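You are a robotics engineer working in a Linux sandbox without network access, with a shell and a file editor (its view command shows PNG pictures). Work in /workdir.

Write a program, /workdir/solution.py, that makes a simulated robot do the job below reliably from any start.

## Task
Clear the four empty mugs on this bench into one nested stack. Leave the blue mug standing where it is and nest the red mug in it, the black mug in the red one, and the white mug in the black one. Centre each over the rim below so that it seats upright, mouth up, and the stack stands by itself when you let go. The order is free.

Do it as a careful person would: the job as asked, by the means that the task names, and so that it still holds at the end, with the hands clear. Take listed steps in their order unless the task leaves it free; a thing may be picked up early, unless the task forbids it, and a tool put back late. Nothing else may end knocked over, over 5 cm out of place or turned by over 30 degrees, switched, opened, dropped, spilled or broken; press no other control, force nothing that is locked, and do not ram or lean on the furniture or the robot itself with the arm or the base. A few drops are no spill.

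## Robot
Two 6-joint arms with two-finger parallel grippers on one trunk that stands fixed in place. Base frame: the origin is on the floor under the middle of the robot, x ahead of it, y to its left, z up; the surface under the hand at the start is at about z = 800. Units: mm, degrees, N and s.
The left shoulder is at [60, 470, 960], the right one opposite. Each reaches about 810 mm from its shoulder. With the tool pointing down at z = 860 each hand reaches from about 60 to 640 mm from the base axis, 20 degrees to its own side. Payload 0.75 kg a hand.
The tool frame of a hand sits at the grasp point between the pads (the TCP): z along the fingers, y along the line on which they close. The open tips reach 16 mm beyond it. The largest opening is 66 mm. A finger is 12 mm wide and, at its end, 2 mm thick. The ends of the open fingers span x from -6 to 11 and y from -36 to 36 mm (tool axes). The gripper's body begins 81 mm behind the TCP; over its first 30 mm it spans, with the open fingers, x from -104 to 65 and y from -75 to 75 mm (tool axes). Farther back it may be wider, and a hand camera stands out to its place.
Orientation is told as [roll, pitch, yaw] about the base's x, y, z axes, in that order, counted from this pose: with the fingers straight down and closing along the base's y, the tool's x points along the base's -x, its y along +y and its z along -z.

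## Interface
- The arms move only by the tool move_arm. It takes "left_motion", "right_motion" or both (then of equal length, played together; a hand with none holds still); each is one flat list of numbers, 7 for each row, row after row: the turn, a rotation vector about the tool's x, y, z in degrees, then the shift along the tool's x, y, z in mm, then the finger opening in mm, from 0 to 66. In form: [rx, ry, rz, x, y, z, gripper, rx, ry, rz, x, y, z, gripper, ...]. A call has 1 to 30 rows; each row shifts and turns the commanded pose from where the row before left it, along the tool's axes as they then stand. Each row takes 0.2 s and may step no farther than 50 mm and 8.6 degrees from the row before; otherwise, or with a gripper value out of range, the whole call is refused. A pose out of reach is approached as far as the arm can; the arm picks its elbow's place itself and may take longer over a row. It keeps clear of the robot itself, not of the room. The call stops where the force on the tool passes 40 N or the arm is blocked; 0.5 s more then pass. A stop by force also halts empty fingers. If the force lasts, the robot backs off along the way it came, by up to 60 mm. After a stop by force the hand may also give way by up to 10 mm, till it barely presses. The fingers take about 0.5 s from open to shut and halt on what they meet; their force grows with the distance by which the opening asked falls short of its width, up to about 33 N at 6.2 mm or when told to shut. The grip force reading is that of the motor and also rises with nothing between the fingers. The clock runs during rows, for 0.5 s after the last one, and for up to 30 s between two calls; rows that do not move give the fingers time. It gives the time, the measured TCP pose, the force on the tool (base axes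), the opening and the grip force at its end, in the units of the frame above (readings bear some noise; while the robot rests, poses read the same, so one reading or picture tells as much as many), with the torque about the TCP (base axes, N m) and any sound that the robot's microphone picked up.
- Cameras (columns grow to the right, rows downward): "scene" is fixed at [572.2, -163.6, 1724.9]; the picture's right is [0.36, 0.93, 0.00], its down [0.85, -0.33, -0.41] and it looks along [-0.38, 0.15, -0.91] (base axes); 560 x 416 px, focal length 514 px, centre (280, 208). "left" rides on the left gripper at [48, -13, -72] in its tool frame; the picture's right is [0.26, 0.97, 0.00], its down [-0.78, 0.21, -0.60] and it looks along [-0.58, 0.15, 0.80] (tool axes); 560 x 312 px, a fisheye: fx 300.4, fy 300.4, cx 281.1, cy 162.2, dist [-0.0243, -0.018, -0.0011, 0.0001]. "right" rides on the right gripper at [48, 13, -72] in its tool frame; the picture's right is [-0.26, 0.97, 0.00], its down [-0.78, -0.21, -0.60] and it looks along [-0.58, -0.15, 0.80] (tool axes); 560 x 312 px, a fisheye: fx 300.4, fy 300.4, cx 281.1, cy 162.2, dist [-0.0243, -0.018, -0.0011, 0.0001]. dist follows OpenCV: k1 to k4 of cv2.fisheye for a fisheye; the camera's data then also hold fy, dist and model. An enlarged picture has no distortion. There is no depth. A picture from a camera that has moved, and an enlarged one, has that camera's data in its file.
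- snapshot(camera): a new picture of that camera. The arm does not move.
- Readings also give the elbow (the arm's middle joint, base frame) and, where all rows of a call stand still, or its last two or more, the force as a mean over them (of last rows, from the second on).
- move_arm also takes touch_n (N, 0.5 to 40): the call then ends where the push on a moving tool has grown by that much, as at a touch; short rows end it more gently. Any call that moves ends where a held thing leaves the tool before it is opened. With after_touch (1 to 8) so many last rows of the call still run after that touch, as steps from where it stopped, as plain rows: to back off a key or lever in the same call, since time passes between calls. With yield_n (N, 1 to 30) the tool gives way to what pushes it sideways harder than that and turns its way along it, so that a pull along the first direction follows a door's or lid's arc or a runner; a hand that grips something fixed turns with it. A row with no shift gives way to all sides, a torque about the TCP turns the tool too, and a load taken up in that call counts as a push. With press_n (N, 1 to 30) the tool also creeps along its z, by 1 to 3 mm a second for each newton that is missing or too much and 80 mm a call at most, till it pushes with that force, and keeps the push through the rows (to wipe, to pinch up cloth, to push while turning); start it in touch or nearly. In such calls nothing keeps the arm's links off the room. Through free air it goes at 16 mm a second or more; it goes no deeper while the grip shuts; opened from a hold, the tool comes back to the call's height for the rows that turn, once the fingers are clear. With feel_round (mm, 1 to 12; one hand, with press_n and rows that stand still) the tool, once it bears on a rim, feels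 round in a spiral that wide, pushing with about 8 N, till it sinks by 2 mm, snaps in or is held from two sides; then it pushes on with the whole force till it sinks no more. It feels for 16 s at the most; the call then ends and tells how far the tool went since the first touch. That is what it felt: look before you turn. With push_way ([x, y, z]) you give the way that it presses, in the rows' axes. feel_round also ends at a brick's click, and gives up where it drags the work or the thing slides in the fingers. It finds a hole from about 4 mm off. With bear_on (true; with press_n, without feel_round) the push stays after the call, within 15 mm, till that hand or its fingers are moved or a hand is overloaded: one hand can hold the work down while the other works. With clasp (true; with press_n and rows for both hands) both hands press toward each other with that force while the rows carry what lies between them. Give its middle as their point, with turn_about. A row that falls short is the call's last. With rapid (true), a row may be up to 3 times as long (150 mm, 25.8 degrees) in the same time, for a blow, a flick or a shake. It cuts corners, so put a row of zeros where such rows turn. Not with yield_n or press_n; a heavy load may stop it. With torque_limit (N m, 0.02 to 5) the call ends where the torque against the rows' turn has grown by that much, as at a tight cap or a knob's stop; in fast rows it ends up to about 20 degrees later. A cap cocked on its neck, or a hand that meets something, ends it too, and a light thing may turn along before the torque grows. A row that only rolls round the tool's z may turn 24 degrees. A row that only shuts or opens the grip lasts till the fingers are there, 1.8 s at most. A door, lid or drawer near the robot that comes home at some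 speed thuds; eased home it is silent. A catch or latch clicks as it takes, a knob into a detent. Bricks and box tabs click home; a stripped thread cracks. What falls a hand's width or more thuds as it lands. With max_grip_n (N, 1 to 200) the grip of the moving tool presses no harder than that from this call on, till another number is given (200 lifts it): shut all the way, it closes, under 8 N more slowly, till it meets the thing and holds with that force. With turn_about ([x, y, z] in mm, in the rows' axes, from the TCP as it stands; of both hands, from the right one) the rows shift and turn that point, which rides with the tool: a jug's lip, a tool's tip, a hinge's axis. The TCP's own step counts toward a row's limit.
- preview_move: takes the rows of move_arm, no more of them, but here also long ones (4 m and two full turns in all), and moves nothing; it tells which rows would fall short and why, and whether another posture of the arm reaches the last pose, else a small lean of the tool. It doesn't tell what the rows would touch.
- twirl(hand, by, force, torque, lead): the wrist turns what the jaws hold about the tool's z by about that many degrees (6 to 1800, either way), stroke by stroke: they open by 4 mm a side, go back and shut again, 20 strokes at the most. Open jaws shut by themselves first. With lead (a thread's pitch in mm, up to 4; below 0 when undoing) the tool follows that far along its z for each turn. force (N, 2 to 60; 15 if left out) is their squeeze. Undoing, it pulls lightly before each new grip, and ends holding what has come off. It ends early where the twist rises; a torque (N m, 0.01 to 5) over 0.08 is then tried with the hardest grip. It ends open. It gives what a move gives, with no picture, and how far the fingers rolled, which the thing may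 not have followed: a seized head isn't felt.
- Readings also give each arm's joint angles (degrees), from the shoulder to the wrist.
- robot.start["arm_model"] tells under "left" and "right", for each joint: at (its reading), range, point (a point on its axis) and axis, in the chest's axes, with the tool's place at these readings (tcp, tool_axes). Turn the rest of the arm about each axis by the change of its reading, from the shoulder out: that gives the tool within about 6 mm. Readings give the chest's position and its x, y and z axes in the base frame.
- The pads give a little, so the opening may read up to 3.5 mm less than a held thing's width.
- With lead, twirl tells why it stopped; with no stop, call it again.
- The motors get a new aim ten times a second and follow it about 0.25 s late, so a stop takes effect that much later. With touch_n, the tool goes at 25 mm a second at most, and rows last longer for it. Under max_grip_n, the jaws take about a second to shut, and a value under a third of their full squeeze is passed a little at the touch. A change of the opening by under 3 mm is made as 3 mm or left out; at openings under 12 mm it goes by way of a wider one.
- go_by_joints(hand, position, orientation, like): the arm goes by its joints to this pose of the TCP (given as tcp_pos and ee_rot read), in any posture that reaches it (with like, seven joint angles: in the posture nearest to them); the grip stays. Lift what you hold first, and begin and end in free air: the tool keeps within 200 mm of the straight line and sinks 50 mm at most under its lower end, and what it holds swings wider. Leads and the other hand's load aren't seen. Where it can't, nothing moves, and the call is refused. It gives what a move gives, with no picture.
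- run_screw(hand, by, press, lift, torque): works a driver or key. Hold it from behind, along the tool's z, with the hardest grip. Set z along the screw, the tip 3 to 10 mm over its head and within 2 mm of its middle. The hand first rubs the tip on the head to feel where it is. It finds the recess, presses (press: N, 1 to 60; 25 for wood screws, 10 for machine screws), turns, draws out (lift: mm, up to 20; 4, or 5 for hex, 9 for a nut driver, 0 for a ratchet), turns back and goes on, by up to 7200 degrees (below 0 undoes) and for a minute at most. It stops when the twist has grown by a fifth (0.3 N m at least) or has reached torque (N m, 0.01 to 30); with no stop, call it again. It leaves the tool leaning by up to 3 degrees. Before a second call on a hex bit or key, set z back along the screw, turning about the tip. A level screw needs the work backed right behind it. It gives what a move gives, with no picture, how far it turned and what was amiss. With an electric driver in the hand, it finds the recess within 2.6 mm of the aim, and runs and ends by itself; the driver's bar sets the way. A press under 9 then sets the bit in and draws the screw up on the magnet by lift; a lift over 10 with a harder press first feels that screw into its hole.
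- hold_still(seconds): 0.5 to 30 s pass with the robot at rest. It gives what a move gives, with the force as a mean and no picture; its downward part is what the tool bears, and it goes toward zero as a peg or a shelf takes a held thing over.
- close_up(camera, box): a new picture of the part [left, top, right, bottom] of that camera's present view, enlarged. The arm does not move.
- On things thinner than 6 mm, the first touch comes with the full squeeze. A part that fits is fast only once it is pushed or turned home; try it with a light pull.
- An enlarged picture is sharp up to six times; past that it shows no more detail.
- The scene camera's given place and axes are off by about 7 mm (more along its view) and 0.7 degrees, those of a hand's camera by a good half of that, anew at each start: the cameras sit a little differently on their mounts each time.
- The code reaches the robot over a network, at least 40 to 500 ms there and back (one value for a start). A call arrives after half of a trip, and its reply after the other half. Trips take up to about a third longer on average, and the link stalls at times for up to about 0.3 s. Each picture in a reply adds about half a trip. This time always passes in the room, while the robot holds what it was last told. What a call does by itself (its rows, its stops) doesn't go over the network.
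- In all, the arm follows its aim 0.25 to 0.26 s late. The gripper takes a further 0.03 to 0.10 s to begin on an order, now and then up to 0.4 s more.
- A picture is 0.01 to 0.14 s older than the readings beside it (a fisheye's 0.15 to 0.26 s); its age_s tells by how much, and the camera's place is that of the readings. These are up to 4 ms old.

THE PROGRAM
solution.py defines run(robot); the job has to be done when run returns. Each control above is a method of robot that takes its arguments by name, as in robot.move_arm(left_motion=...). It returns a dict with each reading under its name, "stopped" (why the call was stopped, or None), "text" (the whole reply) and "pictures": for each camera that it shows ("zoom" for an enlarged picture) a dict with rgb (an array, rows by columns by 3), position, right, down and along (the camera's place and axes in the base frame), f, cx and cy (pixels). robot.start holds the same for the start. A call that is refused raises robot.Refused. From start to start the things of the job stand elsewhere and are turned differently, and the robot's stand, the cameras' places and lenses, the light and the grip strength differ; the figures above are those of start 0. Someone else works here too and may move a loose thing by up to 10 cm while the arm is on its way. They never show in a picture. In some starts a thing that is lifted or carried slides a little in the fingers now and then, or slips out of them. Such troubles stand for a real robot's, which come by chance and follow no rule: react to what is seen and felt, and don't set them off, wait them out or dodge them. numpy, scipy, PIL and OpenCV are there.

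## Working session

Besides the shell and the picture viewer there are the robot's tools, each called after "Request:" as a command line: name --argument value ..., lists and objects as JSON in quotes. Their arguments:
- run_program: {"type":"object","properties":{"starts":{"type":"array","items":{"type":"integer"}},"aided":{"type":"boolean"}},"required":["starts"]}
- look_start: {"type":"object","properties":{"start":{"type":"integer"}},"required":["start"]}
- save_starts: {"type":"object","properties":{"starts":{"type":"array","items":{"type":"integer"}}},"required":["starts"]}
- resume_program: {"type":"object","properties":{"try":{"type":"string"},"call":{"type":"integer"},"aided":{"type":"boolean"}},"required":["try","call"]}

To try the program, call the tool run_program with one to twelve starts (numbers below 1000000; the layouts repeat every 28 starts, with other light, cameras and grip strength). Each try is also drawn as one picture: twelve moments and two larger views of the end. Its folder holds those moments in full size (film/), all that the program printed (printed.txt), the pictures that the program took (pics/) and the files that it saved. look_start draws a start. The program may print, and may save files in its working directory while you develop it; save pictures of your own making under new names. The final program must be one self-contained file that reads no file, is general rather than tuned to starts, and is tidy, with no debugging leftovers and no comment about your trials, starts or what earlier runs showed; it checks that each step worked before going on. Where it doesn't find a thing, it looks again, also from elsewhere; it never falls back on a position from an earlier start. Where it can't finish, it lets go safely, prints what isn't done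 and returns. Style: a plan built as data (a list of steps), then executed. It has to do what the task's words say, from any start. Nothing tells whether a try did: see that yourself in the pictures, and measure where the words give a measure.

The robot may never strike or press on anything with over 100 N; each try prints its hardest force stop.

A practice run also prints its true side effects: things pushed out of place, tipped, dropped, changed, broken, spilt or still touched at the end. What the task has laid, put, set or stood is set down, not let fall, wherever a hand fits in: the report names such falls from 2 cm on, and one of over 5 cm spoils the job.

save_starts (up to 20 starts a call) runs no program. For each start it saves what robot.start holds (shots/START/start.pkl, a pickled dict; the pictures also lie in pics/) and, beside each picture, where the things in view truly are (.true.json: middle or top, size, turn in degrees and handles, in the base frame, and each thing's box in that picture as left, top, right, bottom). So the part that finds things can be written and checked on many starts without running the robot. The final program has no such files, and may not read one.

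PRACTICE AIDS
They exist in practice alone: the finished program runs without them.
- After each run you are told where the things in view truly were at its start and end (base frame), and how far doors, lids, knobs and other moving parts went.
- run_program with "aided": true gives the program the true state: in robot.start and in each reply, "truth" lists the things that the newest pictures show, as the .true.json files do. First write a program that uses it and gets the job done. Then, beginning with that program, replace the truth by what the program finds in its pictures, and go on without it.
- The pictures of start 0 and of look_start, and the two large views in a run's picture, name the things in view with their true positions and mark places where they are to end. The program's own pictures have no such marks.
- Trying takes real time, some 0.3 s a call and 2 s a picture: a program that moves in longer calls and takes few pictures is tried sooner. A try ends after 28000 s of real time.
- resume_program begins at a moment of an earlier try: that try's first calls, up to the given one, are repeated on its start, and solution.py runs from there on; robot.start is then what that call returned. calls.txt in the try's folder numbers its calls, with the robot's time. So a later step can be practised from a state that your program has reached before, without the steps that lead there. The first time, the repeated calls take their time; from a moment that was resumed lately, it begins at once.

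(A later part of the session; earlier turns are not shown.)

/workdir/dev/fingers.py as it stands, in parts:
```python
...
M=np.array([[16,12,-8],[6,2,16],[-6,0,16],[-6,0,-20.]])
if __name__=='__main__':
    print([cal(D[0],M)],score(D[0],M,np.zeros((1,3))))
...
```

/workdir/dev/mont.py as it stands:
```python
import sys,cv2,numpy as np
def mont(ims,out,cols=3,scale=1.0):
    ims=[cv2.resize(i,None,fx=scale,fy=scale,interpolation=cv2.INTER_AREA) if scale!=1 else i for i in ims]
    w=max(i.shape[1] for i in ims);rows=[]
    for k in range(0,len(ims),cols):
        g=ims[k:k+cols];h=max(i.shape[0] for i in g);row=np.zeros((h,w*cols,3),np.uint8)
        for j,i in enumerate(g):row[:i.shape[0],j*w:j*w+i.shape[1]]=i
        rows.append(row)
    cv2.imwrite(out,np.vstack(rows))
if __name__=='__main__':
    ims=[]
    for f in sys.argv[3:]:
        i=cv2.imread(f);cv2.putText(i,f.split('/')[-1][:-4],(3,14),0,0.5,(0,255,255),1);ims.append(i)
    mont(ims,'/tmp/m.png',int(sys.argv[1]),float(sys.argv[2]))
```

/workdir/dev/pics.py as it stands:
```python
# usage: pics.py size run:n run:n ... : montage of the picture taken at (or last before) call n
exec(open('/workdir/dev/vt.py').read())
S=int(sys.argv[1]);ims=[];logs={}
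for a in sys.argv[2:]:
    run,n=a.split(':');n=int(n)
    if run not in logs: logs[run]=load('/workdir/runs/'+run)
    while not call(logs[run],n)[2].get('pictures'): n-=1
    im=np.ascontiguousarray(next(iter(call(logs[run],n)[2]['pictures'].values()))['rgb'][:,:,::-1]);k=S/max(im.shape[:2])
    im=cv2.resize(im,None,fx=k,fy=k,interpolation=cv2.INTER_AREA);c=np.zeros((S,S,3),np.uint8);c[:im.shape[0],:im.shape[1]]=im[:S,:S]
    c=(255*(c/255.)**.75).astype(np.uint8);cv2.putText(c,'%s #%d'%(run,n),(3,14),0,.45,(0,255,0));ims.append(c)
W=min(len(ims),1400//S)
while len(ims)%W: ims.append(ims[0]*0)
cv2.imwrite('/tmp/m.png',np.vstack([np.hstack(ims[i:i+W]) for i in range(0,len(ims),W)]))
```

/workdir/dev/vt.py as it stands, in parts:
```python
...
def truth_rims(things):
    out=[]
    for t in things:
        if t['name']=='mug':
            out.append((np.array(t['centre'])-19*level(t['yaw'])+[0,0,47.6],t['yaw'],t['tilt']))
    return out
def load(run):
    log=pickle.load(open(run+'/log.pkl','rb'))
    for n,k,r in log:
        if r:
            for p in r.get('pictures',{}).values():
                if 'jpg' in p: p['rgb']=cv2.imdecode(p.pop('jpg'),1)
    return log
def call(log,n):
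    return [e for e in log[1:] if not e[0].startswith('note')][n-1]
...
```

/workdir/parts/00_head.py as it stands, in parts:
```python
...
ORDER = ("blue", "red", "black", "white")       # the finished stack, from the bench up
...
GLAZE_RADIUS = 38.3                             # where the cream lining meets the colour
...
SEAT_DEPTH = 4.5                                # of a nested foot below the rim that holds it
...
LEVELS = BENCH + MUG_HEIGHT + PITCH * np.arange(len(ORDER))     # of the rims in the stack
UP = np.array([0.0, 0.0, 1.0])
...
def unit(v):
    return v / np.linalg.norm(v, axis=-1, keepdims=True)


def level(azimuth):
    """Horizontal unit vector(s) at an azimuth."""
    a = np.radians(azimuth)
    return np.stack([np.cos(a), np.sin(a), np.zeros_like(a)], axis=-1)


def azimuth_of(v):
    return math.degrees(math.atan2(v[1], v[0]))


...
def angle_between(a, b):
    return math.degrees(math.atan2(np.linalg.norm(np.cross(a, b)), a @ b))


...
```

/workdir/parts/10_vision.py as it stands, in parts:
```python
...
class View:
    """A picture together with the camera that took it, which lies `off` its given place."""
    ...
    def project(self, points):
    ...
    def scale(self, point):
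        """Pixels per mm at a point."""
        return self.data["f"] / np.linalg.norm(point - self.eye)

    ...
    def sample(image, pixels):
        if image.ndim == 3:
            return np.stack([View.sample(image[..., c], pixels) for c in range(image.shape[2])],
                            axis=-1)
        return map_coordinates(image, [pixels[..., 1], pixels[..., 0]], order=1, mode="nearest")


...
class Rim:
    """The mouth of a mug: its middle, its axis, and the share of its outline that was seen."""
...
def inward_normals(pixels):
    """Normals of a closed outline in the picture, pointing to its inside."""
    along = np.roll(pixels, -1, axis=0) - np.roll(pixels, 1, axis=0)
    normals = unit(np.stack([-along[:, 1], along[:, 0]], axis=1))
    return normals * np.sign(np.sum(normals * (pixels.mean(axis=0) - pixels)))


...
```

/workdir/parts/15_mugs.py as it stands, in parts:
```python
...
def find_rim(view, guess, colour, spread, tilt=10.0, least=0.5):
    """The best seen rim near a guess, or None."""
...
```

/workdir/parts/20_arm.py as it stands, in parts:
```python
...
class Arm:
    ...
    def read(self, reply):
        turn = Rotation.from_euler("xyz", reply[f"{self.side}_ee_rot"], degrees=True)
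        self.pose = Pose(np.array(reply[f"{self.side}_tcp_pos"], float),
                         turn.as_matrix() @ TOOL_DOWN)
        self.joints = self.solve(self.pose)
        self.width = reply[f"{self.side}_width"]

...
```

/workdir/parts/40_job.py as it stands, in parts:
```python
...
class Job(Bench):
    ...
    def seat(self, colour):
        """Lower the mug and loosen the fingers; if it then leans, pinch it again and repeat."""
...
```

Request:
run_program --starts '[2,20,22,23,25]' --aided true

```text
start 2: the program ran to its end; ended at 101 s after 76 calls; force stops 0; side effects: mug0 tipped; picture: runs/023_start2/film.png
truly, at the start (base frame, mm): mug middle [359.0, 204.0, 847.0], turned -30.0 degrees; mug middle [379.0, 30.0, 847.0], turned 17.0 degrees; mug middle [523.0, 24.0, 847.0], turned 92.0 degrees; mug middle [453.0, -200.0, 847.0], turned 26.0 degrees; blue second plug middle [602.0, 208.0, 807.0], turned 0.0 degrees; blue first plug middle [677.0, 218.0, 807.0], turned 0.0 degrees; blue patch lead middle [640.0, 63.0, 804.0]; rehearsal cassette middle [607.0, -150.0, 805.0], turned -89.0 degrees; microphone lead middle [639.0, 431.0, 805.0]
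truly, at the end (base frame, mm): mug middle [341.0, 148.0, 831.0], turned 11.0 degrees; mug middle [379.0, 30.0, 847.0], turned 17.0 degrees; mug middle [523.0, 24.0, 847.0], turned 92.0 degrees; mug middle [453.0, -200.0, 847.0], turned 26.0 degrees
truly, parts that move: session bench purple drawer slides from 0 (shut) to 340 (open) mm: 0 at the start, 0 to 0 on the way, 0 at the end; session bench black drawer slides from 0 (shut) to 340 (open) mm: 0 at the start, 0 to 0 on the way, 0 at the end
Setback: the left arm was stopped (stopped in row 7 (left hand): the held thing left the tool; the commanded pose is now the measured one).
Setback: the red mug is out of reach.
Setback: the red mug is out of reach.
Setback: the red mug is out of reach.
Setback: the red mug is out of reach.
Setback: the red mug is out of reach.
Setback: the red mug is out of reach.
Setback: the red mug is out of reach.
Setback: the red mug is out of reach.
Setback: the red mug is out of reach.
Setback: the red mug is out of reach.
Setback: the red mug is out of reach.
Not done, or not seen to be: the red mug, the black mug, the white mug in the stack.

start 20: the program ran to its end; ended at 298 s after 169 calls; force stops 0; side effects: none; picture: runs/023_start20/film.png
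truly, at the start (base frame, mm): mug middle [384.0, 92.0, 847.0], turned -13.0 degrees; mug middle [286.0, -72.0, 847.0], turned 175.0 degrees; mug middle [475.0, -93.0, 847.0], turned 88.0 degrees; mug middle [366.0, -243.0, 847.0], turned 147.0 degrees; blue second plug middle [552.0, 108.0, 807.0], turned 0.0 degrees; rehearsal cassette middle [557.0, -250.0, 805.0], turned -89.0 degrees; blue patch lead middle [590.0, -37.0, 804.0]; blue first plug middle [627.0, 118.0, 807.0], turned 0.0 degrees
truly, at the end (base frame, mm): mug middle [309.0, -91.0, 939.0], turned -75.0 degrees; mug middle [286.0, -72.0, 847.0], turned 175.0 degrees; mug middle [303.0, -57.0, 1031.0], turned 105.0 degrees; mug middle [309.0, -58.0, 1122.0], turned 95.0 degrees; red foam windscreen middle [552.0, -525.0, 835.0]; old drive middle [607.0, -410.0, 873.0], turned -90.0 degrees
truly, parts that move: session bench purple drawer slides from 0 (shut) to 340 (open) mm: 0 at the start, 0 to 0 on the way, 0 at the end; session bench black drawer slides from 0 (shut) to 340 (open) mm: 0 at the start, 0 to 0 on the way, 0 at the end; lead tester power switch turns from 0 (shut) to 50 (open) degrees: -0 at the start, -0 to -0 on the way, -0 at the end; lead tester test button slides from 0 (shut) to 3 (open) mm: -0 at the start, -0 to -0 on the way, -0 at the end; cassette record key slides from 0 (shut) to 3 (open) mm: -0 at the start, -0 to -0 on the way, -0 at the end; cassette play key slides from 0 (shut) to 3 (open) mm: -0 at the start, -0 to -0 on the way, -0 at the end
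The four mugs stand in one stack.

start 22: the program ran to its end; ended at 327 s after 176 calls; force stops 0; side effects: mug1 was pushed out of place; picture: runs/023_start22/film.png
truly, at the start (base frame, mm): mug middle [335.0, 197.0, 847.0], turned 43.0 degrees; mug middle [295.0, -56.0, 847.0], turned -123.0 degrees; mug middle [442.0, -70.0, 847.0], turned 55.0 degrees; mug middle [434.0, -308.0, 847.0], turned -133.0 degrees; rehearsal cassette middle [557.0, -200.0, 805.0], turned -89.0 degrees; blue second plug middle [552.0, 158.0, 807.0], turned 0.0 degrees; old drive middle [607.0, -360.0, 873.0], turned -90.0 degrees; blue patch lead middle [590.0, 13.0, 804.0]; blank cassette middle [647.0, -210.0, 805.0], turned -86.0 degrees; session bench purple drawer middle [406.0, -30.0, 678.0], slid to 0.0 (shut 0.0, open 340.0)
truly, at the end (base frame, mm): mug middle [296.0, -46.0, 938.0], turned 165.0 degrees; mug middle [322.0, -66.0, 847.0], turned -60.0 degrees; mug middle [329.0, -47.0, 1030.0], turned 3.0 degrees; mug middle [292.0, -45.0, 1121.0], turned 177.0 degrees; red foam windscreen middle [552.0, -475.0, 835.0]
truly, parts that move: session bench purple drawer slides from 0 (shut) to 340 (open) mm: 0 at the start, 0 to 0 on the way, 0 at the end; session bench black drawer slides from 0 (shut) to 340 (open) mm: 0 at the start, 0 to 0 on the way, 0 at the end; lead tester power switch turns from 0 (shut) to 50 (open) degrees: -0 at the start, -0 to -0 on the way, -0 at the end; television remote mute button slides from 0 (shut) to 3 (open) mm: -0 at the start, -0 to -0 on the way, -0 at the end; television remote source button slides from 0 (shut) to 3 (open) mm: -0 at the start, -0 to -0 on the way, -0 at the end; television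 remote power button slides from 0 (shut) to 3 (open) mm: -0 at the start, -0 to -0 on the way, -0 at the end
The four mugs stand in one stack.

start 23: the program ran to its end; ended at 311 s after 179 calls; force stops 0; side effects: none; picture: runs/023_start23/film.png
truly, at the start (base frame, mm): mug middle [345.0, 246.0, 847.0], turned -9.0 degrees; mug middle [335.0, -35.0, 847.0], turned -30.0 degrees; mug middle [485.0, -7.0, 847.0], turned 89.0 degrees; mug middle [425.0, -203.0, 847.0], turned 164.0 degrees; blue second plug middle [552.0, 158.0, 807.0], turned 0.0 degrees; blue first plug middle [627.0, 168.0, 807.0], turned 0.0 degrees; blue patch lead middle [590.0, 13.0, 804.0]; rehearsal cassette middle [557.0, -200.0, 805.0], turned -89.0 degrees; microphone lead middle [589.0, 381.0, 805.0]
truly, at the end (base frame, mm): mug middle [321.0, -44.0, 939.0], turned -83.0 degrees; mug middle [335.0, -35.0, 847.0], turned -30.0 degrees; mug middle [316.0, -11.0, 1031.0], turned 101.0 degrees; mug middle [322.0, -12.0, 1122.0], turned 94.0 degrees; red foam windscreen middle [552.0, -475.0, 835.0]; green preamp end plug middle [537.0, 552.0, 810.0], turned 0.0 degrees
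truly, parts that move: session bench black drawer slides from 0 (shut) to 340 (open) mm: 0 at the start, 0 to 0 on the way, 0 at the end; session bench purple drawer slides from 0 (shut) to 340 (open) mm: 0 at the start, 0 to 0 on the way, 0 at the end; green microphone end plug release tab turns from 0 (shut) to 9 (open) degrees: -0 at the start, -0 to -0 on the way, -0 at the end; lead tester power switch turns from 0 (shut) to 50 (open) degrees: -0 at the start, -0 to -0 on the way, -0 at the end; lead tester test button slides from 0 (shut) to 3 (open) mm: -0 at the start, -0 to -0 on the way, -0 at the end; cassette record key slides from 0 (shut) to 3 (open) mm: -0 at the start, -0 to -0 on the way, -0 at the end
The four mugs stand in one stack.

start 25: the program ran to its end; ended at 260 s after 137 calls; force stops 0; side effects: none; picture: runs/023_start25/film.png
truly, at the start (base frame, mm): mug middle [339.0, 228.0, 847.0], turned -147.0 degrees; mug middle [344.0, -48.0, 847.0], turned -107.0 degrees; mug middle [472.0, -39.0, 847.0], turned -117.0 degrees; mug middle [424.0, -278.0, 847.0], turned 125.0 degrees; blue second plug middle [552.0, 158.0, 807.0], turned 0.0 degrees; rehearsal cassette middle [557.0, -200.0, 805.0], turned -89.0 degrees; session bench purple drawer middle [406.0, -30.0, 678.0], slid to 0.0 (shut 0.0, open 340.0); blue patch lead middle [590.0, 13.0, 804.0]
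truly, at the end (base frame, mm): mug middle [355.0, -48.0, 939.0], turned -70.0 degrees; mug middle [344.0, -48.0, 847.0], turned -107.0 degrees; mug middle [353.0, -48.0, 1030.0], turned -81.0 degrees; mug middle [359.0, -15.0, 1122.0], turned 64.0 degrees; red foam windscreen middle [552.0, -475.0, 835.0]
truly, parts that move: session bench purple drawer slides from 0 (shut) to 340 (open) mm: 0 at the start, 0 to 0 on the way, 0 at the end; session bench black drawer slides from 0 (shut) to 340 (open) mm: 0 at the start, 0 to 0 on the way, 0 at the end; headphone amplifier power switch turns from 0 (shut) to 50 (open) degrees: -0 at the start, -0 to -0 on the way, -0 at the end; lead tester test button slides from 0 (shut) to 3 (open) mm: -0 at the start, -0 to -0 on the way, -0 at the end; lead tester power switch turns from 0 (shut) to 50 (open) degrees: -0 at the start, -0 to -0 on the way, -0 at the end; television remote mute button slides from 0 (shut) to 3 (open) mm: -0 at the start, -0 to -0 on the way, -0 at the end; television remote source button slides from 0 (shut) to 3 (open) mm: -0 at the start, -0 to -0 on the way, -0 at the end; television remote power button slides from 0 (shut) to 3 (open) mm: -0 at the start, -0 to -0 on the way, -0 at the end
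The four mugs stand in one stack.
```

```bash
cd /workdir; grep -v "approach\|poised\|step\|rest" runs/023_start22/dbg.txt | cut -c1-190 | head -40; head -14 runs/023_start2/dbg.txt | cut -c1-200; for s in 20 23 25; do grep -A1 "watch\|opened" runs/023_start$s/dbg.txt | grep "watch\|opened\|seat" | cut -c1-70 | awk '/watch/{print;next} /opened/{getline;print}'; done
```

```text
  7   8.7 ring scene white [ 431.5 -306.3  915.9] 0.87
  7   8.7 survey red [305 167 895] h42 t0 black [ 417 -105  895] h56 t0 blue [288 -61 895] h236 t0 white [ 432 -318  895] h226 t0  T:(321 184 894 t0) (305 -40 894 t0) (431 -85 894 t0) (446 -
  7   8.7 choose left 25.0 1 -140.0 -40.0 goal [288.5 -61.4 985.5] cost6.5
 19  49.3 down 1.8802814514304842 tcp [343.7 159.5 885.1] w42.1 F[ 1.  1. -8.]
 20  51.2 shut tcp [343.9 159.3 885.8] w5.8 F[-1.  1. -3.]
 21  53.0 lifted tcp [342.4 160.4 915.7] w5.8 F[ -1.  -1. -12.]
 22  60.9 carried err [ 0.5  0.7 -0.9] tcp [ 277.    56.2 1017.6] w5.8 F[-4. 16. -8.]
 28  70.1 watch seen1.00 1.00 [289.6 -41.4 899. ] [289.7 -41.3 898.6] [1.2 0.1] [1.1 0.2]
 30  75.1 seat off [-15.5 -32.8  43.9] tilt [-2.5  1. ] seen0.78 tcp [ 316.2  -37.8 1017.4] w5.8 F[-10.  22. -10.]  T:(286 -74 1030 t3)
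 31  75.1 seat off [-15.1 -33.8  44.2] tilt [-2.6  1.3] seen0.76 tcp [ 316.2  -37.8 1017.4] w5.8 F[-10.  22. -10.]  T:(286 -75 1030 t3)
 33  80.3 seat off [-0.5  0.4 24.9] tilt [-0.2  0.3] seen0.74 tcp [335.1  -6.7 997.6] w5.8 F[ 10. -23.   1.]  T:(305 -42 1012 t1)
 35  82.6 seat off [-1.1 -1.4 10.7] tilt [0.3 0.7] seen0.76 tcp [335.   -8.1 983.1] w5.8 F[ 1. -2.  4.]  T:(304 -44 997 t2)
 37  84.1 seat off [-0.6  1.5  4.6] tilt [ 0.3 -0.5] seen0.76 tcp [335.4  -6.8 978. ] w5.8 F[-6. 12. -4.]  T:(305 -42 992 t0)
 39  85.7 seat off [-0.7  0.5  5.6] tilt [-0.  -0.4] seen0.76 tcp [335.1  -7.7 979. ] w5.8 F[ 2. -3. -9.]  T:(304 -43 993 t1)
 41  87.4 seat off [ 1.4 -3.   6.9] tilt [-0.5  0.6] seen0.76 tcp [336.5  -9.6 979.6] w5.8 F[ 10. -22.  -0.]  T:(306 -45 994 t2)
 43  89.1 seat off [-0.3  0.6 14.3] tilt [-0.1  0.3] seen0.74 tcp [335.5  -6.6 987.4] w5.8 F[  1.  -3. -10.]  T:(305 -42 1002 t1)
 45  90.9 seat off [-0.6 -0.1  1.2] tilt [ 0.4 -0.3] seen0.77 tcp [335.7  -8.3 974.5] w5.8 F[1. 1. 4.]  T:(305 -44 988 t1) (305 -40 895 t0)
 46  93.0 opened 0 tcp [335.7  -9.2 974.3] w15.9 F[ 2. -4.  4.]
 47  93.0 seat off [ 1.   1.3 -1. ] tilt [-1.7  1.3] seen0.72 tcp [335.7  -9.2 974.3] w15.9 F[ 2. -4.  4.]  T:(305 -41 985 t3) (305 -40 894 t0)
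 52 103.6 watch seen1.00 1.00 [289.8 -41.5 899. ] [289.9 -41.4 898.7] [1.2 0.1] [1.1 0.2]
 54 110.9 seat off [ 2.  -7.7 27.5] tilt [-3.   3.7] seen0.79 tcp [ 332.3   -7.8 1000.7] w5.3 F[-8. 19. -9.]  T:(305 -48 1013 t6)
 56 112.8 seat off [-0.5  1.1 24. ] tilt [0.3 0.1] seen0.77 tcp [334.4  -4.3 998.6] w5.3 F[-11.  20.  -9.]  T:(306 -42 1011 t1)
 58 115.0 seat off [0.8 2.1 5.7] tilt [ 0.2 -0.6] seen0.78 tcp [335.2  -4.8 981.2] w5.3 F[ 2. -1.  4.]  T:(307 -42 993 t0)
 60 116.6 seat off [0.1 0.3 5.2] tilt [ 0.1 -0.3] seen0.78 tcp [334.7  -5.9 980.3] w5.3 F[ 11. -20.  -1.]  T:(306 -43 992 t1)
 62 118.4 seat off [-0.1 -1.6  1.5] tilt [-0.1  0.5] seen0.78 tcp [334.   -6.7 976.3] w5.3 F[ 12. -22.   0.]  T:(305 -44 989 t1)
 63 121.4 opened 0 tcp [333.9  -6.4 976.3] w16.6 F[-2.  6. -2.]
 64 121.4 seat off [ 3.4 -3.  -1.2] tilt [-5.3  8.6] seen0.68 tcp [333.9  -6.4 976.3] w16.6 F[-2.  6. -2.]  T:(305 -39 983 t11) (305 -40 895 t0)
 69 131.9 watch seen1.00 1.00 [298.5 -49.  896.2] [298.5 -49.1 896.2] [ 0.9 -1.1] [ 0.8 -1. ]
 71 139.0 seat off [-4.6 -0.8 29.2] tilt [-5.6  6.9] seen0.81 tcp [ 329.1   -2.7 1001.3] w4.1 F[-10.  20. -10.]  T:(305 -45 1011 t10) (312 -49 894 t0)
 73 141.2 seat off [ 0.1 -1.2 25.4] tilt [-1.3  1.5] seen0.78 tcp [ 339.1  -11.1 1001.1] w4.1 F[-14.  24. -10.]  T:(313 -50 1009 t3)
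 75 143.6 seat off [0.3 1.  9.3] tilt [-0.   0.1] seen0.72 tcp [341.  -11.6 985.5] w3.9 F[-3.  4.  0.]  T:(315 -49 994 t1)
 77 145.6 seat off [-0.6 -0.1  0.9] tilt [0.5 0.2] seen0.72 tcp [340.9 -12.6 977.2] w3.9 F[ 6. -9. 14.]  T:(314 -50 986 t1)
 78 147.7 opened 0 tcp [340.5 -13.2 972.7] w16.1 F[ 2. -5.  6.]
 79 147.7 seat off [-0.7  0.1  1.2] tilt [0.1 0.5] seen0.73 tcp [340.5 -13.2 972.7] w16.1 F[ 2. -5.  6.]  T:(314 -50 986 t2)
 82 152.5 seat off [-0.4 -0.2  1. ] tilt [-0.   0.8] seen0.97 tcp [ 340.   -13.4 1040.1] w29.9 F[  8. -12.   0.] 
 89 165.5 ring scene white [ 431.5 -306.5  915.5] 0.86
 91 165.5 survey black [ 417 -105  895] h56 t0 red [297 -69 986] h166 t0 white [ 432 -318  895] h226 t0 
 91 165.5 choose right 15.0 -1 70.0 30.0 goal [ 296.8  -68.3 1076. ] cost6.8
 99 185.6 down 1.1532421847406704 tcp [467.2 -93.1 887. ] w42.1 F[4. 2. 6.]
100 187.3 shut tcp [467.1 -92.9 886.5] w4.1 F[ 2. -0.  7.]
  7   8.5 survey blue [358   6 895] h16 t0 red [343 194 895] h328 t0 black [519 -14 895] h90 t0 white [ 430 -228  895] h26 t0  T:(342 213 894 t0) (360 24 894 t0) (523 5 894 t0) (435 -208 894 t0)
  7   8.5 choose left 15.0 1 30.0 -30.0 goal [358.    6.2 985.5] cost6.2
 10  29.8 approach seen0.81 skew [ 1.3 -0.9] centre [344.4 217.1 897.4] move [ 0.5 24.9  0.2] 
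 13  32.4 approach seen0.78 skew [ 1.3 -0.6] centre [344.8 217.  897.6] move [ 2.1 -1.2  2.1] 
 14  35.1 poised 1.229120248665243 tcp [331.4 252.1 924.3] w42.0 F[-1. -1.  7.]
 15  37.0 down 1.256415263638385 tcp [330.6 250.6 885.4] w42.0 F[ 1. -0.  7.]
 16  38.7 shut tcp [330.3 251.2 884.4] w3.8 F[-0. -1.  7.]
 17  40.4 lifted tcp [326.1 253.3 912.3] w3.8 F[  1.  -1. -14.]
 18  44.6 SETBACK the left arm was stopped (stopped in row 7 (left hand): the held thing left the tool; the commanded pose is now the measured one) tcp [333.7 197.1 974.5] w0.0 F[-1.  2. -1.]
 26  52.4 rest [323.4 125.6 839. ] 90.0 -80.0 0.8344492316246033 
 26  52.4 survey blue [358   6 895] h16 t0 black [519 -14 895] h90 t0 white [ 430 -228  895] h26 t0 red [332  79 839] h-15 t90  T:(322 144 878 t89)
 26  52.4 SETBACK the red mug is out of reach 
 31  52.4 rest [323.4 125.6 839. ] 90.0 -80.0 0.835435152053833 
 31  52.4 survey blue [358   6 895] h16 t0 black [519 -14 895] h90 t0 white [ 430 -228  895] h26 t0 red [332  79 839] h-15 t90 
 49  92.2 watch seen0.99 0.99 [304.1 -81.1 889.6] [304.4 -81.  889.3] 
 60 107.6 seat off [ 0.2 -1.   2.4] tilt [0.2 0.3] seen0.81 tcp [333.5
 93 170.3 watch seen1.00 1.00 [311.4 -63.1 978.3] [311.4 -62.9 978.2] 
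120 199.0 seat off [0.  0.  1.8] tilt [ 0.1 -0.2] seen0.73 tcp [ 330.9
148 259.5 watch seen0.99 0.99 [ 315.7  -74.7 1069.1] [ 315.8  -74.8 10
159 276.0 seat off [-0.4  1.   2.7] tilt [0.8 0.3] seen0.83 tcp [ 341.
 41  76.9 watch seen1.00 1.00 [308.4 -23.3 899. ] [308.3 -23.6 899.4] 
 52  92.3 seat off [ 0.7 -0.8  1.9] tilt [-0.   0.2] seen0.76 tcp [342
 85 154.2 watch seen1.00 0.97 [327.7 -32.4 980.7] [327.8 -32.1 981.2] 
 96 170.7 seat off [-1.2  0.   1.4] tilt [0.6 0.1] seen0.85 tcp [ 350.
141 257.1 watch seen0.99 0.98 [ 314.1  -28.3 1059.9] [ 314.1  -28.4 10
168 287.7 seat off [-0.3 -0.2  2.7] tilt [0.9 0.4] seen0.84 tcp [ 343.
 24  60.9 watch seen1.00 1.00 [336.1 -35.3 896.2] [336.  -35.3 896. ] 
 35  75.9 seat off [ 0.1  1.9 -0.7] tilt [ 1.  -0.1] seen0.77 tcp [375
 66 137.3 watch seen0.99 0.98 [340.8 -33.  989.6] [340.8 -32.9 989.4] 
 85 158.7 seat off [ 0.8 -0.2  1.6] tilt [ 0.8 -0.9] seen0.78 tcp [ 37
114 218.7 watch seen0.99 0.98 [ 342.6  -30.6 1081.7] [ 342.7  -30.3 10
125 235.6 seat off [-0.4  1.6  2.5] tilt [-0.2 -0.1] seen0.83 tcp [ 37
```

View /workdir/runs/023_start22/film.png

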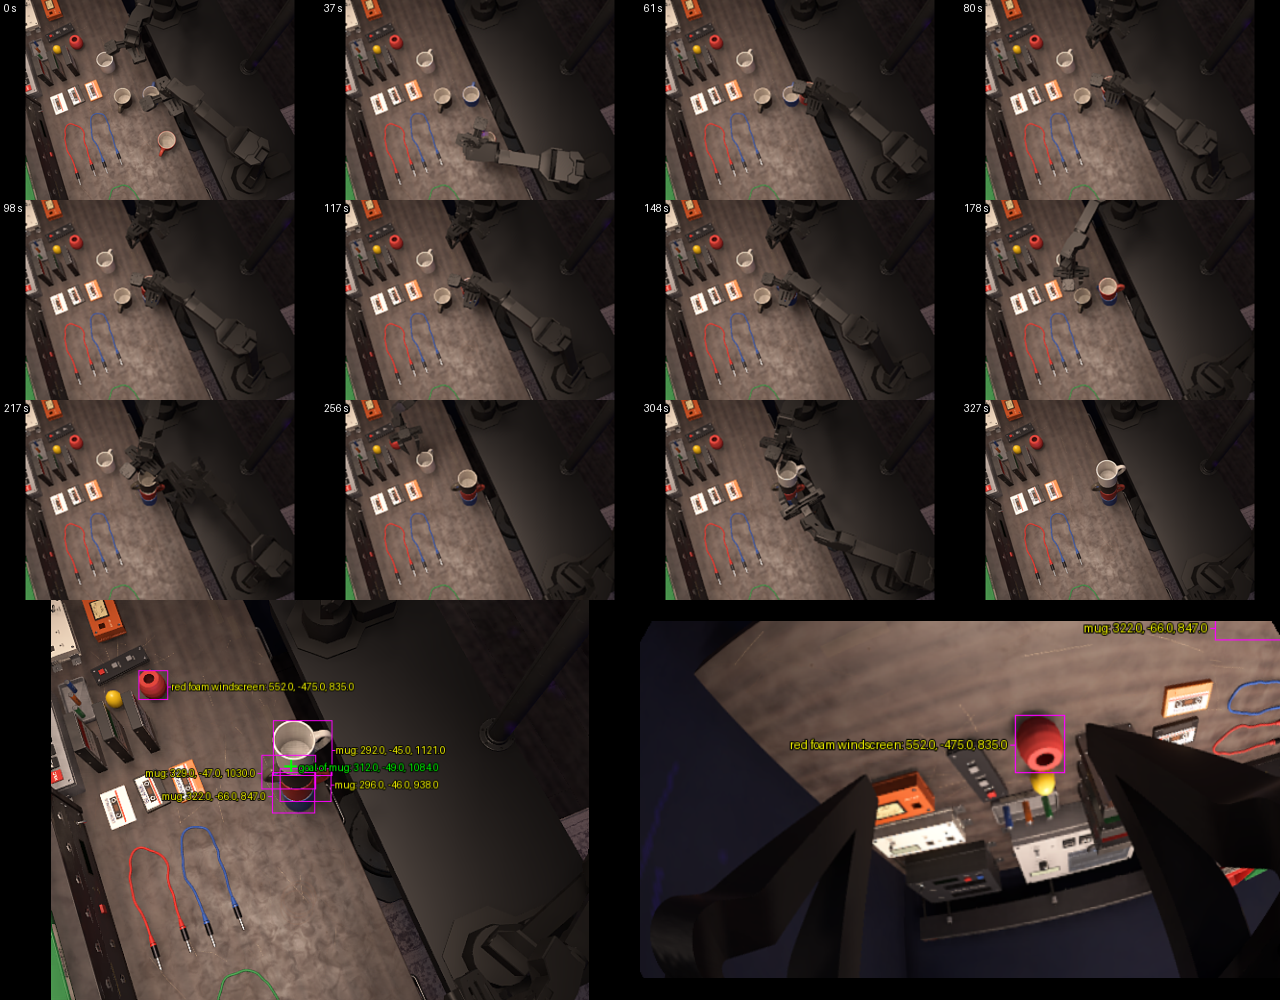

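```bash
cd /workdir; cat > /tmp/t.py <<'E'
exec(open('/workdir/dev/vt.py').read())
log=load('runs/023_start22')
for n in (62,64):
    for t in call(log,n)[2]['truth']:
        if t['name']=='mug': print(n,t)
E
python /tmp/t.py;  python dev/pics.py 460 023_start22:28 023_start22:62 023_start22:64
```

```text
62 {'name': 'mug', 'centre': [288.0, -37.0, 942.0], 'size': [116.0, 78.0, 95.0], 'yaw': 156.0, 'tilt': 1, 'foot_top_z': [892.0, 991.0], 'handles': [[239.0, -15.0, 949.0]]}
62 {'name': 'mug', 'centre': [295.0, -56.0, 847.0], 'size': [116.0, 78.0, 95.0], 'yaw': -123.0, 'tilt': 0, 'foot_top_z': [800.0, 895.0], 'handles': [[266.0, -101.0, 855.0]]}
62 {'name': 'mug', 'centre': [442.0, -70.0, 847.0], 'size': [116.0, 78.0, 95.0], 'yaw': 55.0, 'tilt': 0, 'foot_top_z': [800.0, 895.0], 'handles': [[473.0, -26.0, 855.0]]}
62 {'name': 'mug', 'centre': [434.0, -308.0, 847.0], 'size': [116.0, 78.0, 95.0], 'yaw': -133.0, 'tilt': 0, 'foot_top_z': [800.0, 895.0], 'handles': [[397.0, -347.0, 855.0]]}
64 {'name': 'mug', 'centre': [289.0, -30.0, 936.0], 'size': [116.0, 78.0, 95.0], 'yaw': 149.0, 'tilt': 11, 'foot_top_z': [876.0, 996.0], 'handles': [[243.0, -2.0, 935.0]]}
64 {'name': 'mug', 'centre': [295.0, -56.0, 848.0], 'size': [116.0, 78.0, 95.0], 'yaw': -124.0, 'tilt': 0, 'foot_top_z': [800.0, 895.0], 'handles': [[265.0, -101.0, 855.0]]}
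64 {'name': 'mug', 'centre': [442.0, -70.0, 847.0], 'size': [116.0, 78.0, 95.0], 'yaw': 55.0, 'tilt': 0, 'foot_top_z': [800.0, 895.0], 'handles': [[473.0, -26.0, 855.0]]}
64 {'name': 'mug', 'centre': [434.0, -308.0, 847.0], 'size': [116.0, 78.0, 95.0], 'yaw': -133.0, 'tilt': 0, 'foot_top_z': [800.0, 895.0], 'handles': [[397.0, -347.0, 855.0]]}
```

View /tmp/m.png

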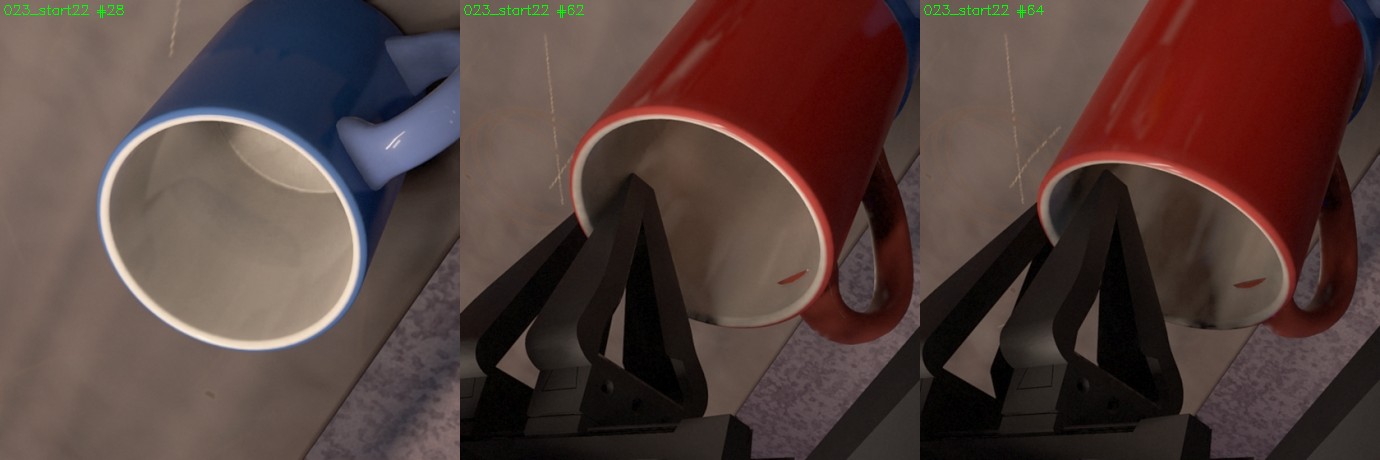

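```bash
cd /workdir; cat > dev/seatdata.py <<'E'
# collects watcher sessions -> /tmp/seat.pkl : (run, colour, base zoom, base rim, [(n, zoom, top rim, true middle offset, true tilt)])
exec(open('/workdir/dev/vt.py').read())
out=[]
for run in sys.argv[1:]:
    log=load(run);n=0;last=None;truth=None;ses=None
    for name,k,r in log[1:]:
        if not name.startswith('note'):
            n+=1
            if r.get('pictures'): last=next(iter(r['pictures'].values()))
            if r.get('truth'): truth=r['truth']
            continue
        if name=='note:watch':
            ses=dict(run=run,n=n,bz=last,items=[],btruth=truth_rims(truth));out.append(ses)
        if name=='note:seat':
            ses['base']=Rim(*k['base']);T=truth_rims(truth)
            ses['items'].append((n,last,Rim(*k['top']),k['off'],k['axis'],T))
pickle.dump([s for s in out if s['items']],open('/tmp/seat.pkl','wb'))
E
python dev/seatdata.py runs/022_start15 runs/022_start2[02] runs/023_start2[0235]
cat > dev/seatres.py <<'E'
exec(open('/workdir/dev/vt.py').read())
S=pickle.load(open('/tmp/seat.pkl','rb'))
def truthpair(s,T):
    k=int(np.argmin(abs(LEVELS-s['base'].centre[2])))
    B=[t for t in s['btruth'] if abs(t[0][2]-LEVELS[k])<6 and np.linalg.norm((t[0]-s['base'].centre)[:2])<60]
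    if not B: return
    top=[t for t in T if t[0][2]>B[0][0][2]+70 and np.linalg.norm((t[0]-B[0][0])[:2])<70]
    return (k,B[0],top[0]) if top else None
def report(s,measure):
    res=[];z=View(s['bz']);fw=unit((s['base'].centre-z.eye)*[1,1,0]);R=np.array([fw,np.cross(UP,fw),UP])
    for it in s['items']:
        p=truthpair(s,it[5])
        if p is None: continue
        k,b,t=p
        if abs(it[3][2])>30 or b[2]>0: continue
        off,axis,seen=measure(s,it,k)
        mid=off+47.5*axis-SEAT_DEPTH*UP+47.5*UP
        res.append([*(R@(mid-(t[0]-b[0]))),angle_between(axis,UP)-t[2],seen])
    if len(res)>1:
        res=np.array(res);d=unit(z.eye-s['base'].centre)
        print(s['run'][5:],s['n'],ORDER[k+1],len(res),'el%d d%d'%(np.degrees(np.arcsin(d@s['base'].axis)),np.linalg.norm(z.eye-s['base'].centre)),'mean',res.mean(0),'sd',res.std(0)[:3]);return res.mean(0)
if __name__=='__main__':
    for s in S: report(s,lambda s,it,k:(it[3],it[4],it[2].seen))
E
python dev/seatres.py
```

```text
022_start15 26 red 15 el56 d346 mean [ 0.99  1.15 -1.25 -0.76  0.  ] sd [0.64 0.31 0.49]
022_start15 150 white 5 el50 d316 mean [-3.25 -1.11  1.04  0.09  0.  ] sd [0.36 0.48 0.27]
022_start20 24 red 5 el49 d347 mean [-1.11 -0.86  0.33 -0.77  0.  ] sd [0.22 0.19 0.29]
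022_start22 66 red 26 el47 d348 mean [ 3.65 -0.   -2.22 -0.43  0.  ] sd [0.44 0.33 0.73]
022_start22 209 red 6 el46 d347 mean [ 3.36  0.14 -1.77 -0.32  0.  ] sd [0.17 0.24 0.26]
023_start20 49 red 5 el49 d345 mean [-1.64 -0.64  0.91 -0.74  0.  ] sd [0.56 0.17 0.15]
023_start22 28 red 8 el52 d358 mean [ 3.55  0.39 -2.48 -0.65  0.  ] sd [0.41 0.35 0.52]
023_start22 52 red 6 el52 d358 mean [ 3.4   0.73 -2.04 -0.56  0.  ] sd [0.29 0.33 0.92]
023_start22 69 red 6 el55 d355 mean [ 1.36  2.29  0.23 -1.01  0.  ] sd [0.35 0.27 0.97]
023_start23 41 red 5 el55 d358 mean [-1.2  -0.13  0.7  -0.86  0.  ] sd [0.14 0.42 0.38]
023_start25 24 red 5 el55 d350 mean [ 1.66 -1.94 -2.07 -0.55  0.  ] sd [0.36 0.26 0.24]
```

```bash
cd /workdir; cat > /tmp/t.py <<'E'
exec(open('/workdir/dev/vt.py').read())
S=pickle.load(open('/tmp/seat.pkl','rb'))
rows=[]
def strip(v,r):
    fw=unit(np.cross(r.axis,np.cross(v.eye-r.centre,r.axis)));sd=np.cross(r.axis,fw);a=np.radians(np.arange(0,360,.55))[:,None]
    p=v.project(r.centre+GLAZE_RADIUS*(np.cos(a)*fw+np.sin(a)*sd));n=inward_normals(p);k=v.scale(r.centre)
    st=np.arange(-4,4.01,.1)*k
    im=v.sample(v.rgb,p[None]+st[:,None,None]*n[None])[:,:,::-1].astype(np.uint8).copy()
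    im[40,::6]=(0,255,0);return im
for s in S:
    if s['base'].seen<.97 or s['base'].centre[2]>930: continue
    it=s['items'][-1 if len(s['items'])<9 else 5]
    a,b=strip(View(s['bz']),s['base']),strip(View(it[1]),it[2]);cv2.putText(a,s['run'][5:]+' %d k%.1f'%(s['n'],View(s['bz']).scale(s['base'].centre)),(2,12),0,.4,(0,255,255));rows.append(np.hstack([a,b]))
cv2.imwrite('/tmp/m.png',np.vstack(rows))
E
python /tmp/t.py
```

```text
Traceback (most recent call last):
  File "/tmp/t.py", line 14, in <module>
    cv2.imwrite('/tmp/m.png',np.vstack(rows))
                             ~~~~~~~~~^^^^^^
ValueError: need at least one array to concatenate
```

View /tmp/m.png

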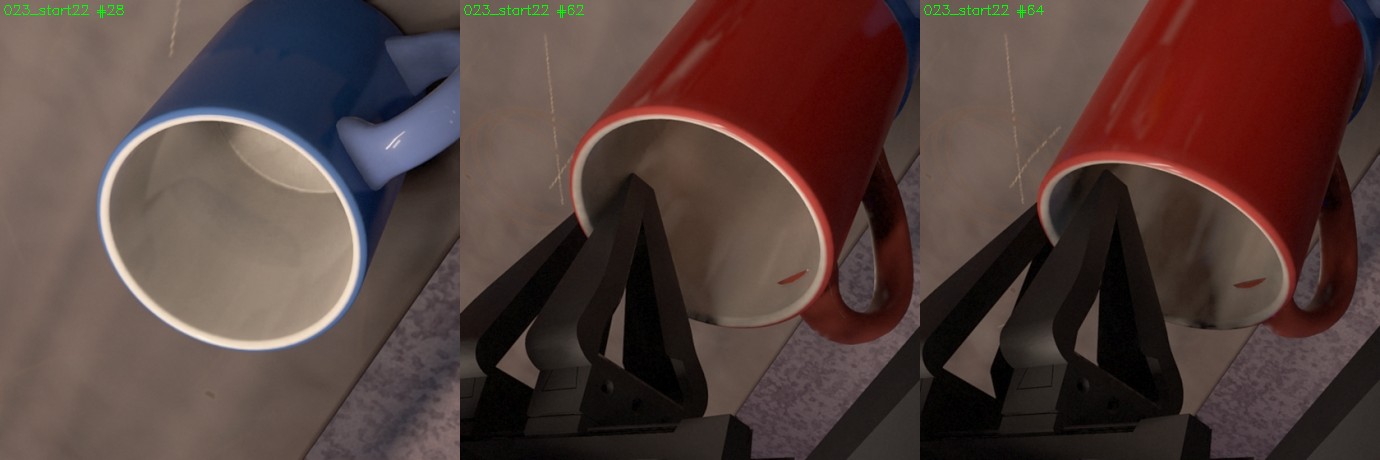

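```bash
cd /workdir; sed -i "s/if s\['base'\].seen<.97 or s\['base'\].centre\[2\]>930: continue/if '023' not in s['run'] or s['base'].centre[2]>930: continue/" /tmp/t.py; python /tmp/t.py
```

```text
(no output)
```

View /tmp/m.png

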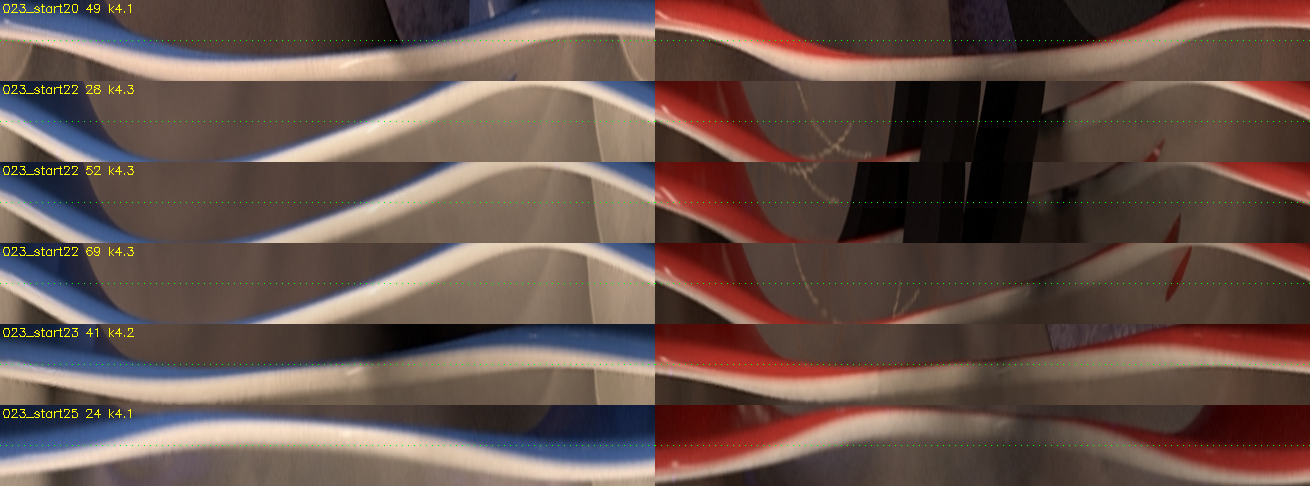

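```bash
cd /workdir; sed -i "s/^def strip(v,r):/def strip(v,r):\n    r=fit_rim(v,fit_rim(v,r,False,8),False)/; s/st=np.arange(-4,4.01,.1)/st=np.arange(-2.4,2.41,.06)/" /tmp/t.py; python /tmp/t.py
```

```text
(no output)
```

View /tmp/m.png

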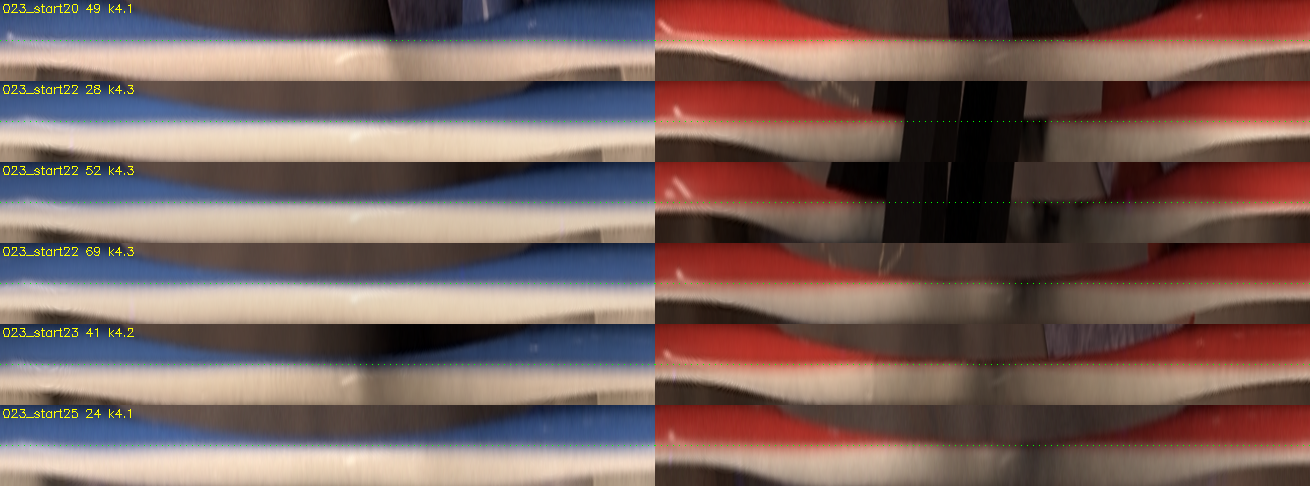

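```bash
cd /workdir; cat > dev/oval.py <<'E'
exec(open('/workdir/dev/vt.py').read())
import os
seen={};rows=[]
for run in sorted(glob.glob('runs/0*_start*'))[::-1]:
    s=run.split('start')[1]
    if s in seen or not os.path.exists(run+'/log.pkl') or run[5:8]<'008' or run[5:8] in('017','018','019','020','021'): continue
    log=pickle.load(open(run+'/log.pkl','rb'))
    if not log[0][2].get('truth'): continue
    T=truth_rims(log[0][2]['truth'])
    if len(T)!=4: continue
    seen[s]=1;got={}
    for name,k,r in log[1:14]:
        if name=='close_up' and k['camera']=='scene':
            p=r['pictures']['zoom'];p['rgb']=cv2.imdecode(p['jpg'],1);v=View(p)
            i=int(np.argmin([np.linalg.norm(v.project(t[0]-20*UP)-np.array(v.pale.shape[::-1])/2) for t in T]))
            rim=find_rim(v,Rim(T[i][0],UP),('red','blue','black','white')[i],30.,5.)
            if rim and rim.seen>.9: got[i]=(v,rim,T[i])
    rows.append((s,got))
pickle.dump([(s,{i:(v.data,r,t) for i,(v,r,t) in g.items()}) for s,g in rows],open('/tmp/oval.pkl','wb'))
E
python dev/oval.py; cat > /tmp/t.py <<'E'
exec(open('/workdir/dev/vt.py').read())
D=pickle.load(open('/tmp/oval.pkl','rb'));A=[];y=[];y2=[];y3=[]
for n,(s,g) in enumerate(D):
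    for i,(p,r,t) in g.items():
        eye=np.array(p['position']);d=np.linalg.norm(r.centre-eye)/np.linalg.norm(t[0]-eye)-1
        az=azimuth_of(t[0]-eye);a=np.radians(t[1]-az)
        A.append([np.cos(a),np.sin(a),np.cos(2*a),np.sin(2*a),i==1,i==2,i==3]+[k==n for k in range(len(D))]);y.append(100*d);y2.append(np.degrees(r.axis@level(az)));y3.append(np.degrees(r.axis@level(az+90)))
A=np.array(A,float)
for Y in (y,y2,y3):
    c=np.linalg.lstsq(A,Y,rcond=None)[0];c0=np.linalg.lstsq(A[:,4:],Y,rcond=None)[0]
    print(len(Y),c[:7],'start mean %.2f sd %.2f'%(c[7:].mean(),c[7:].std()),'res %.2f'%np.std(Y-A@c),'without %.2f'%np.std(Y-A[:,4:]@c0))
E
python /tmp/t.py
```

```text
82 [-0.02 -0.13 -0.11  0.36 -0.23 -0.18 -0.13] start mean -0.15 sd 0.82 res 0.19 without 0.31
82 [-0.13 -0.41 -0.52 -1.09  0.62 -1.27 -0.65] start mean -0.58 sd 2.00 res 3.48 without 3.54
82 [-0.23 -0.    2.48  0.47  0.39 -0.06  0.68] start mean -0.54 sd 0.90 res 1.25 without 1.86
```

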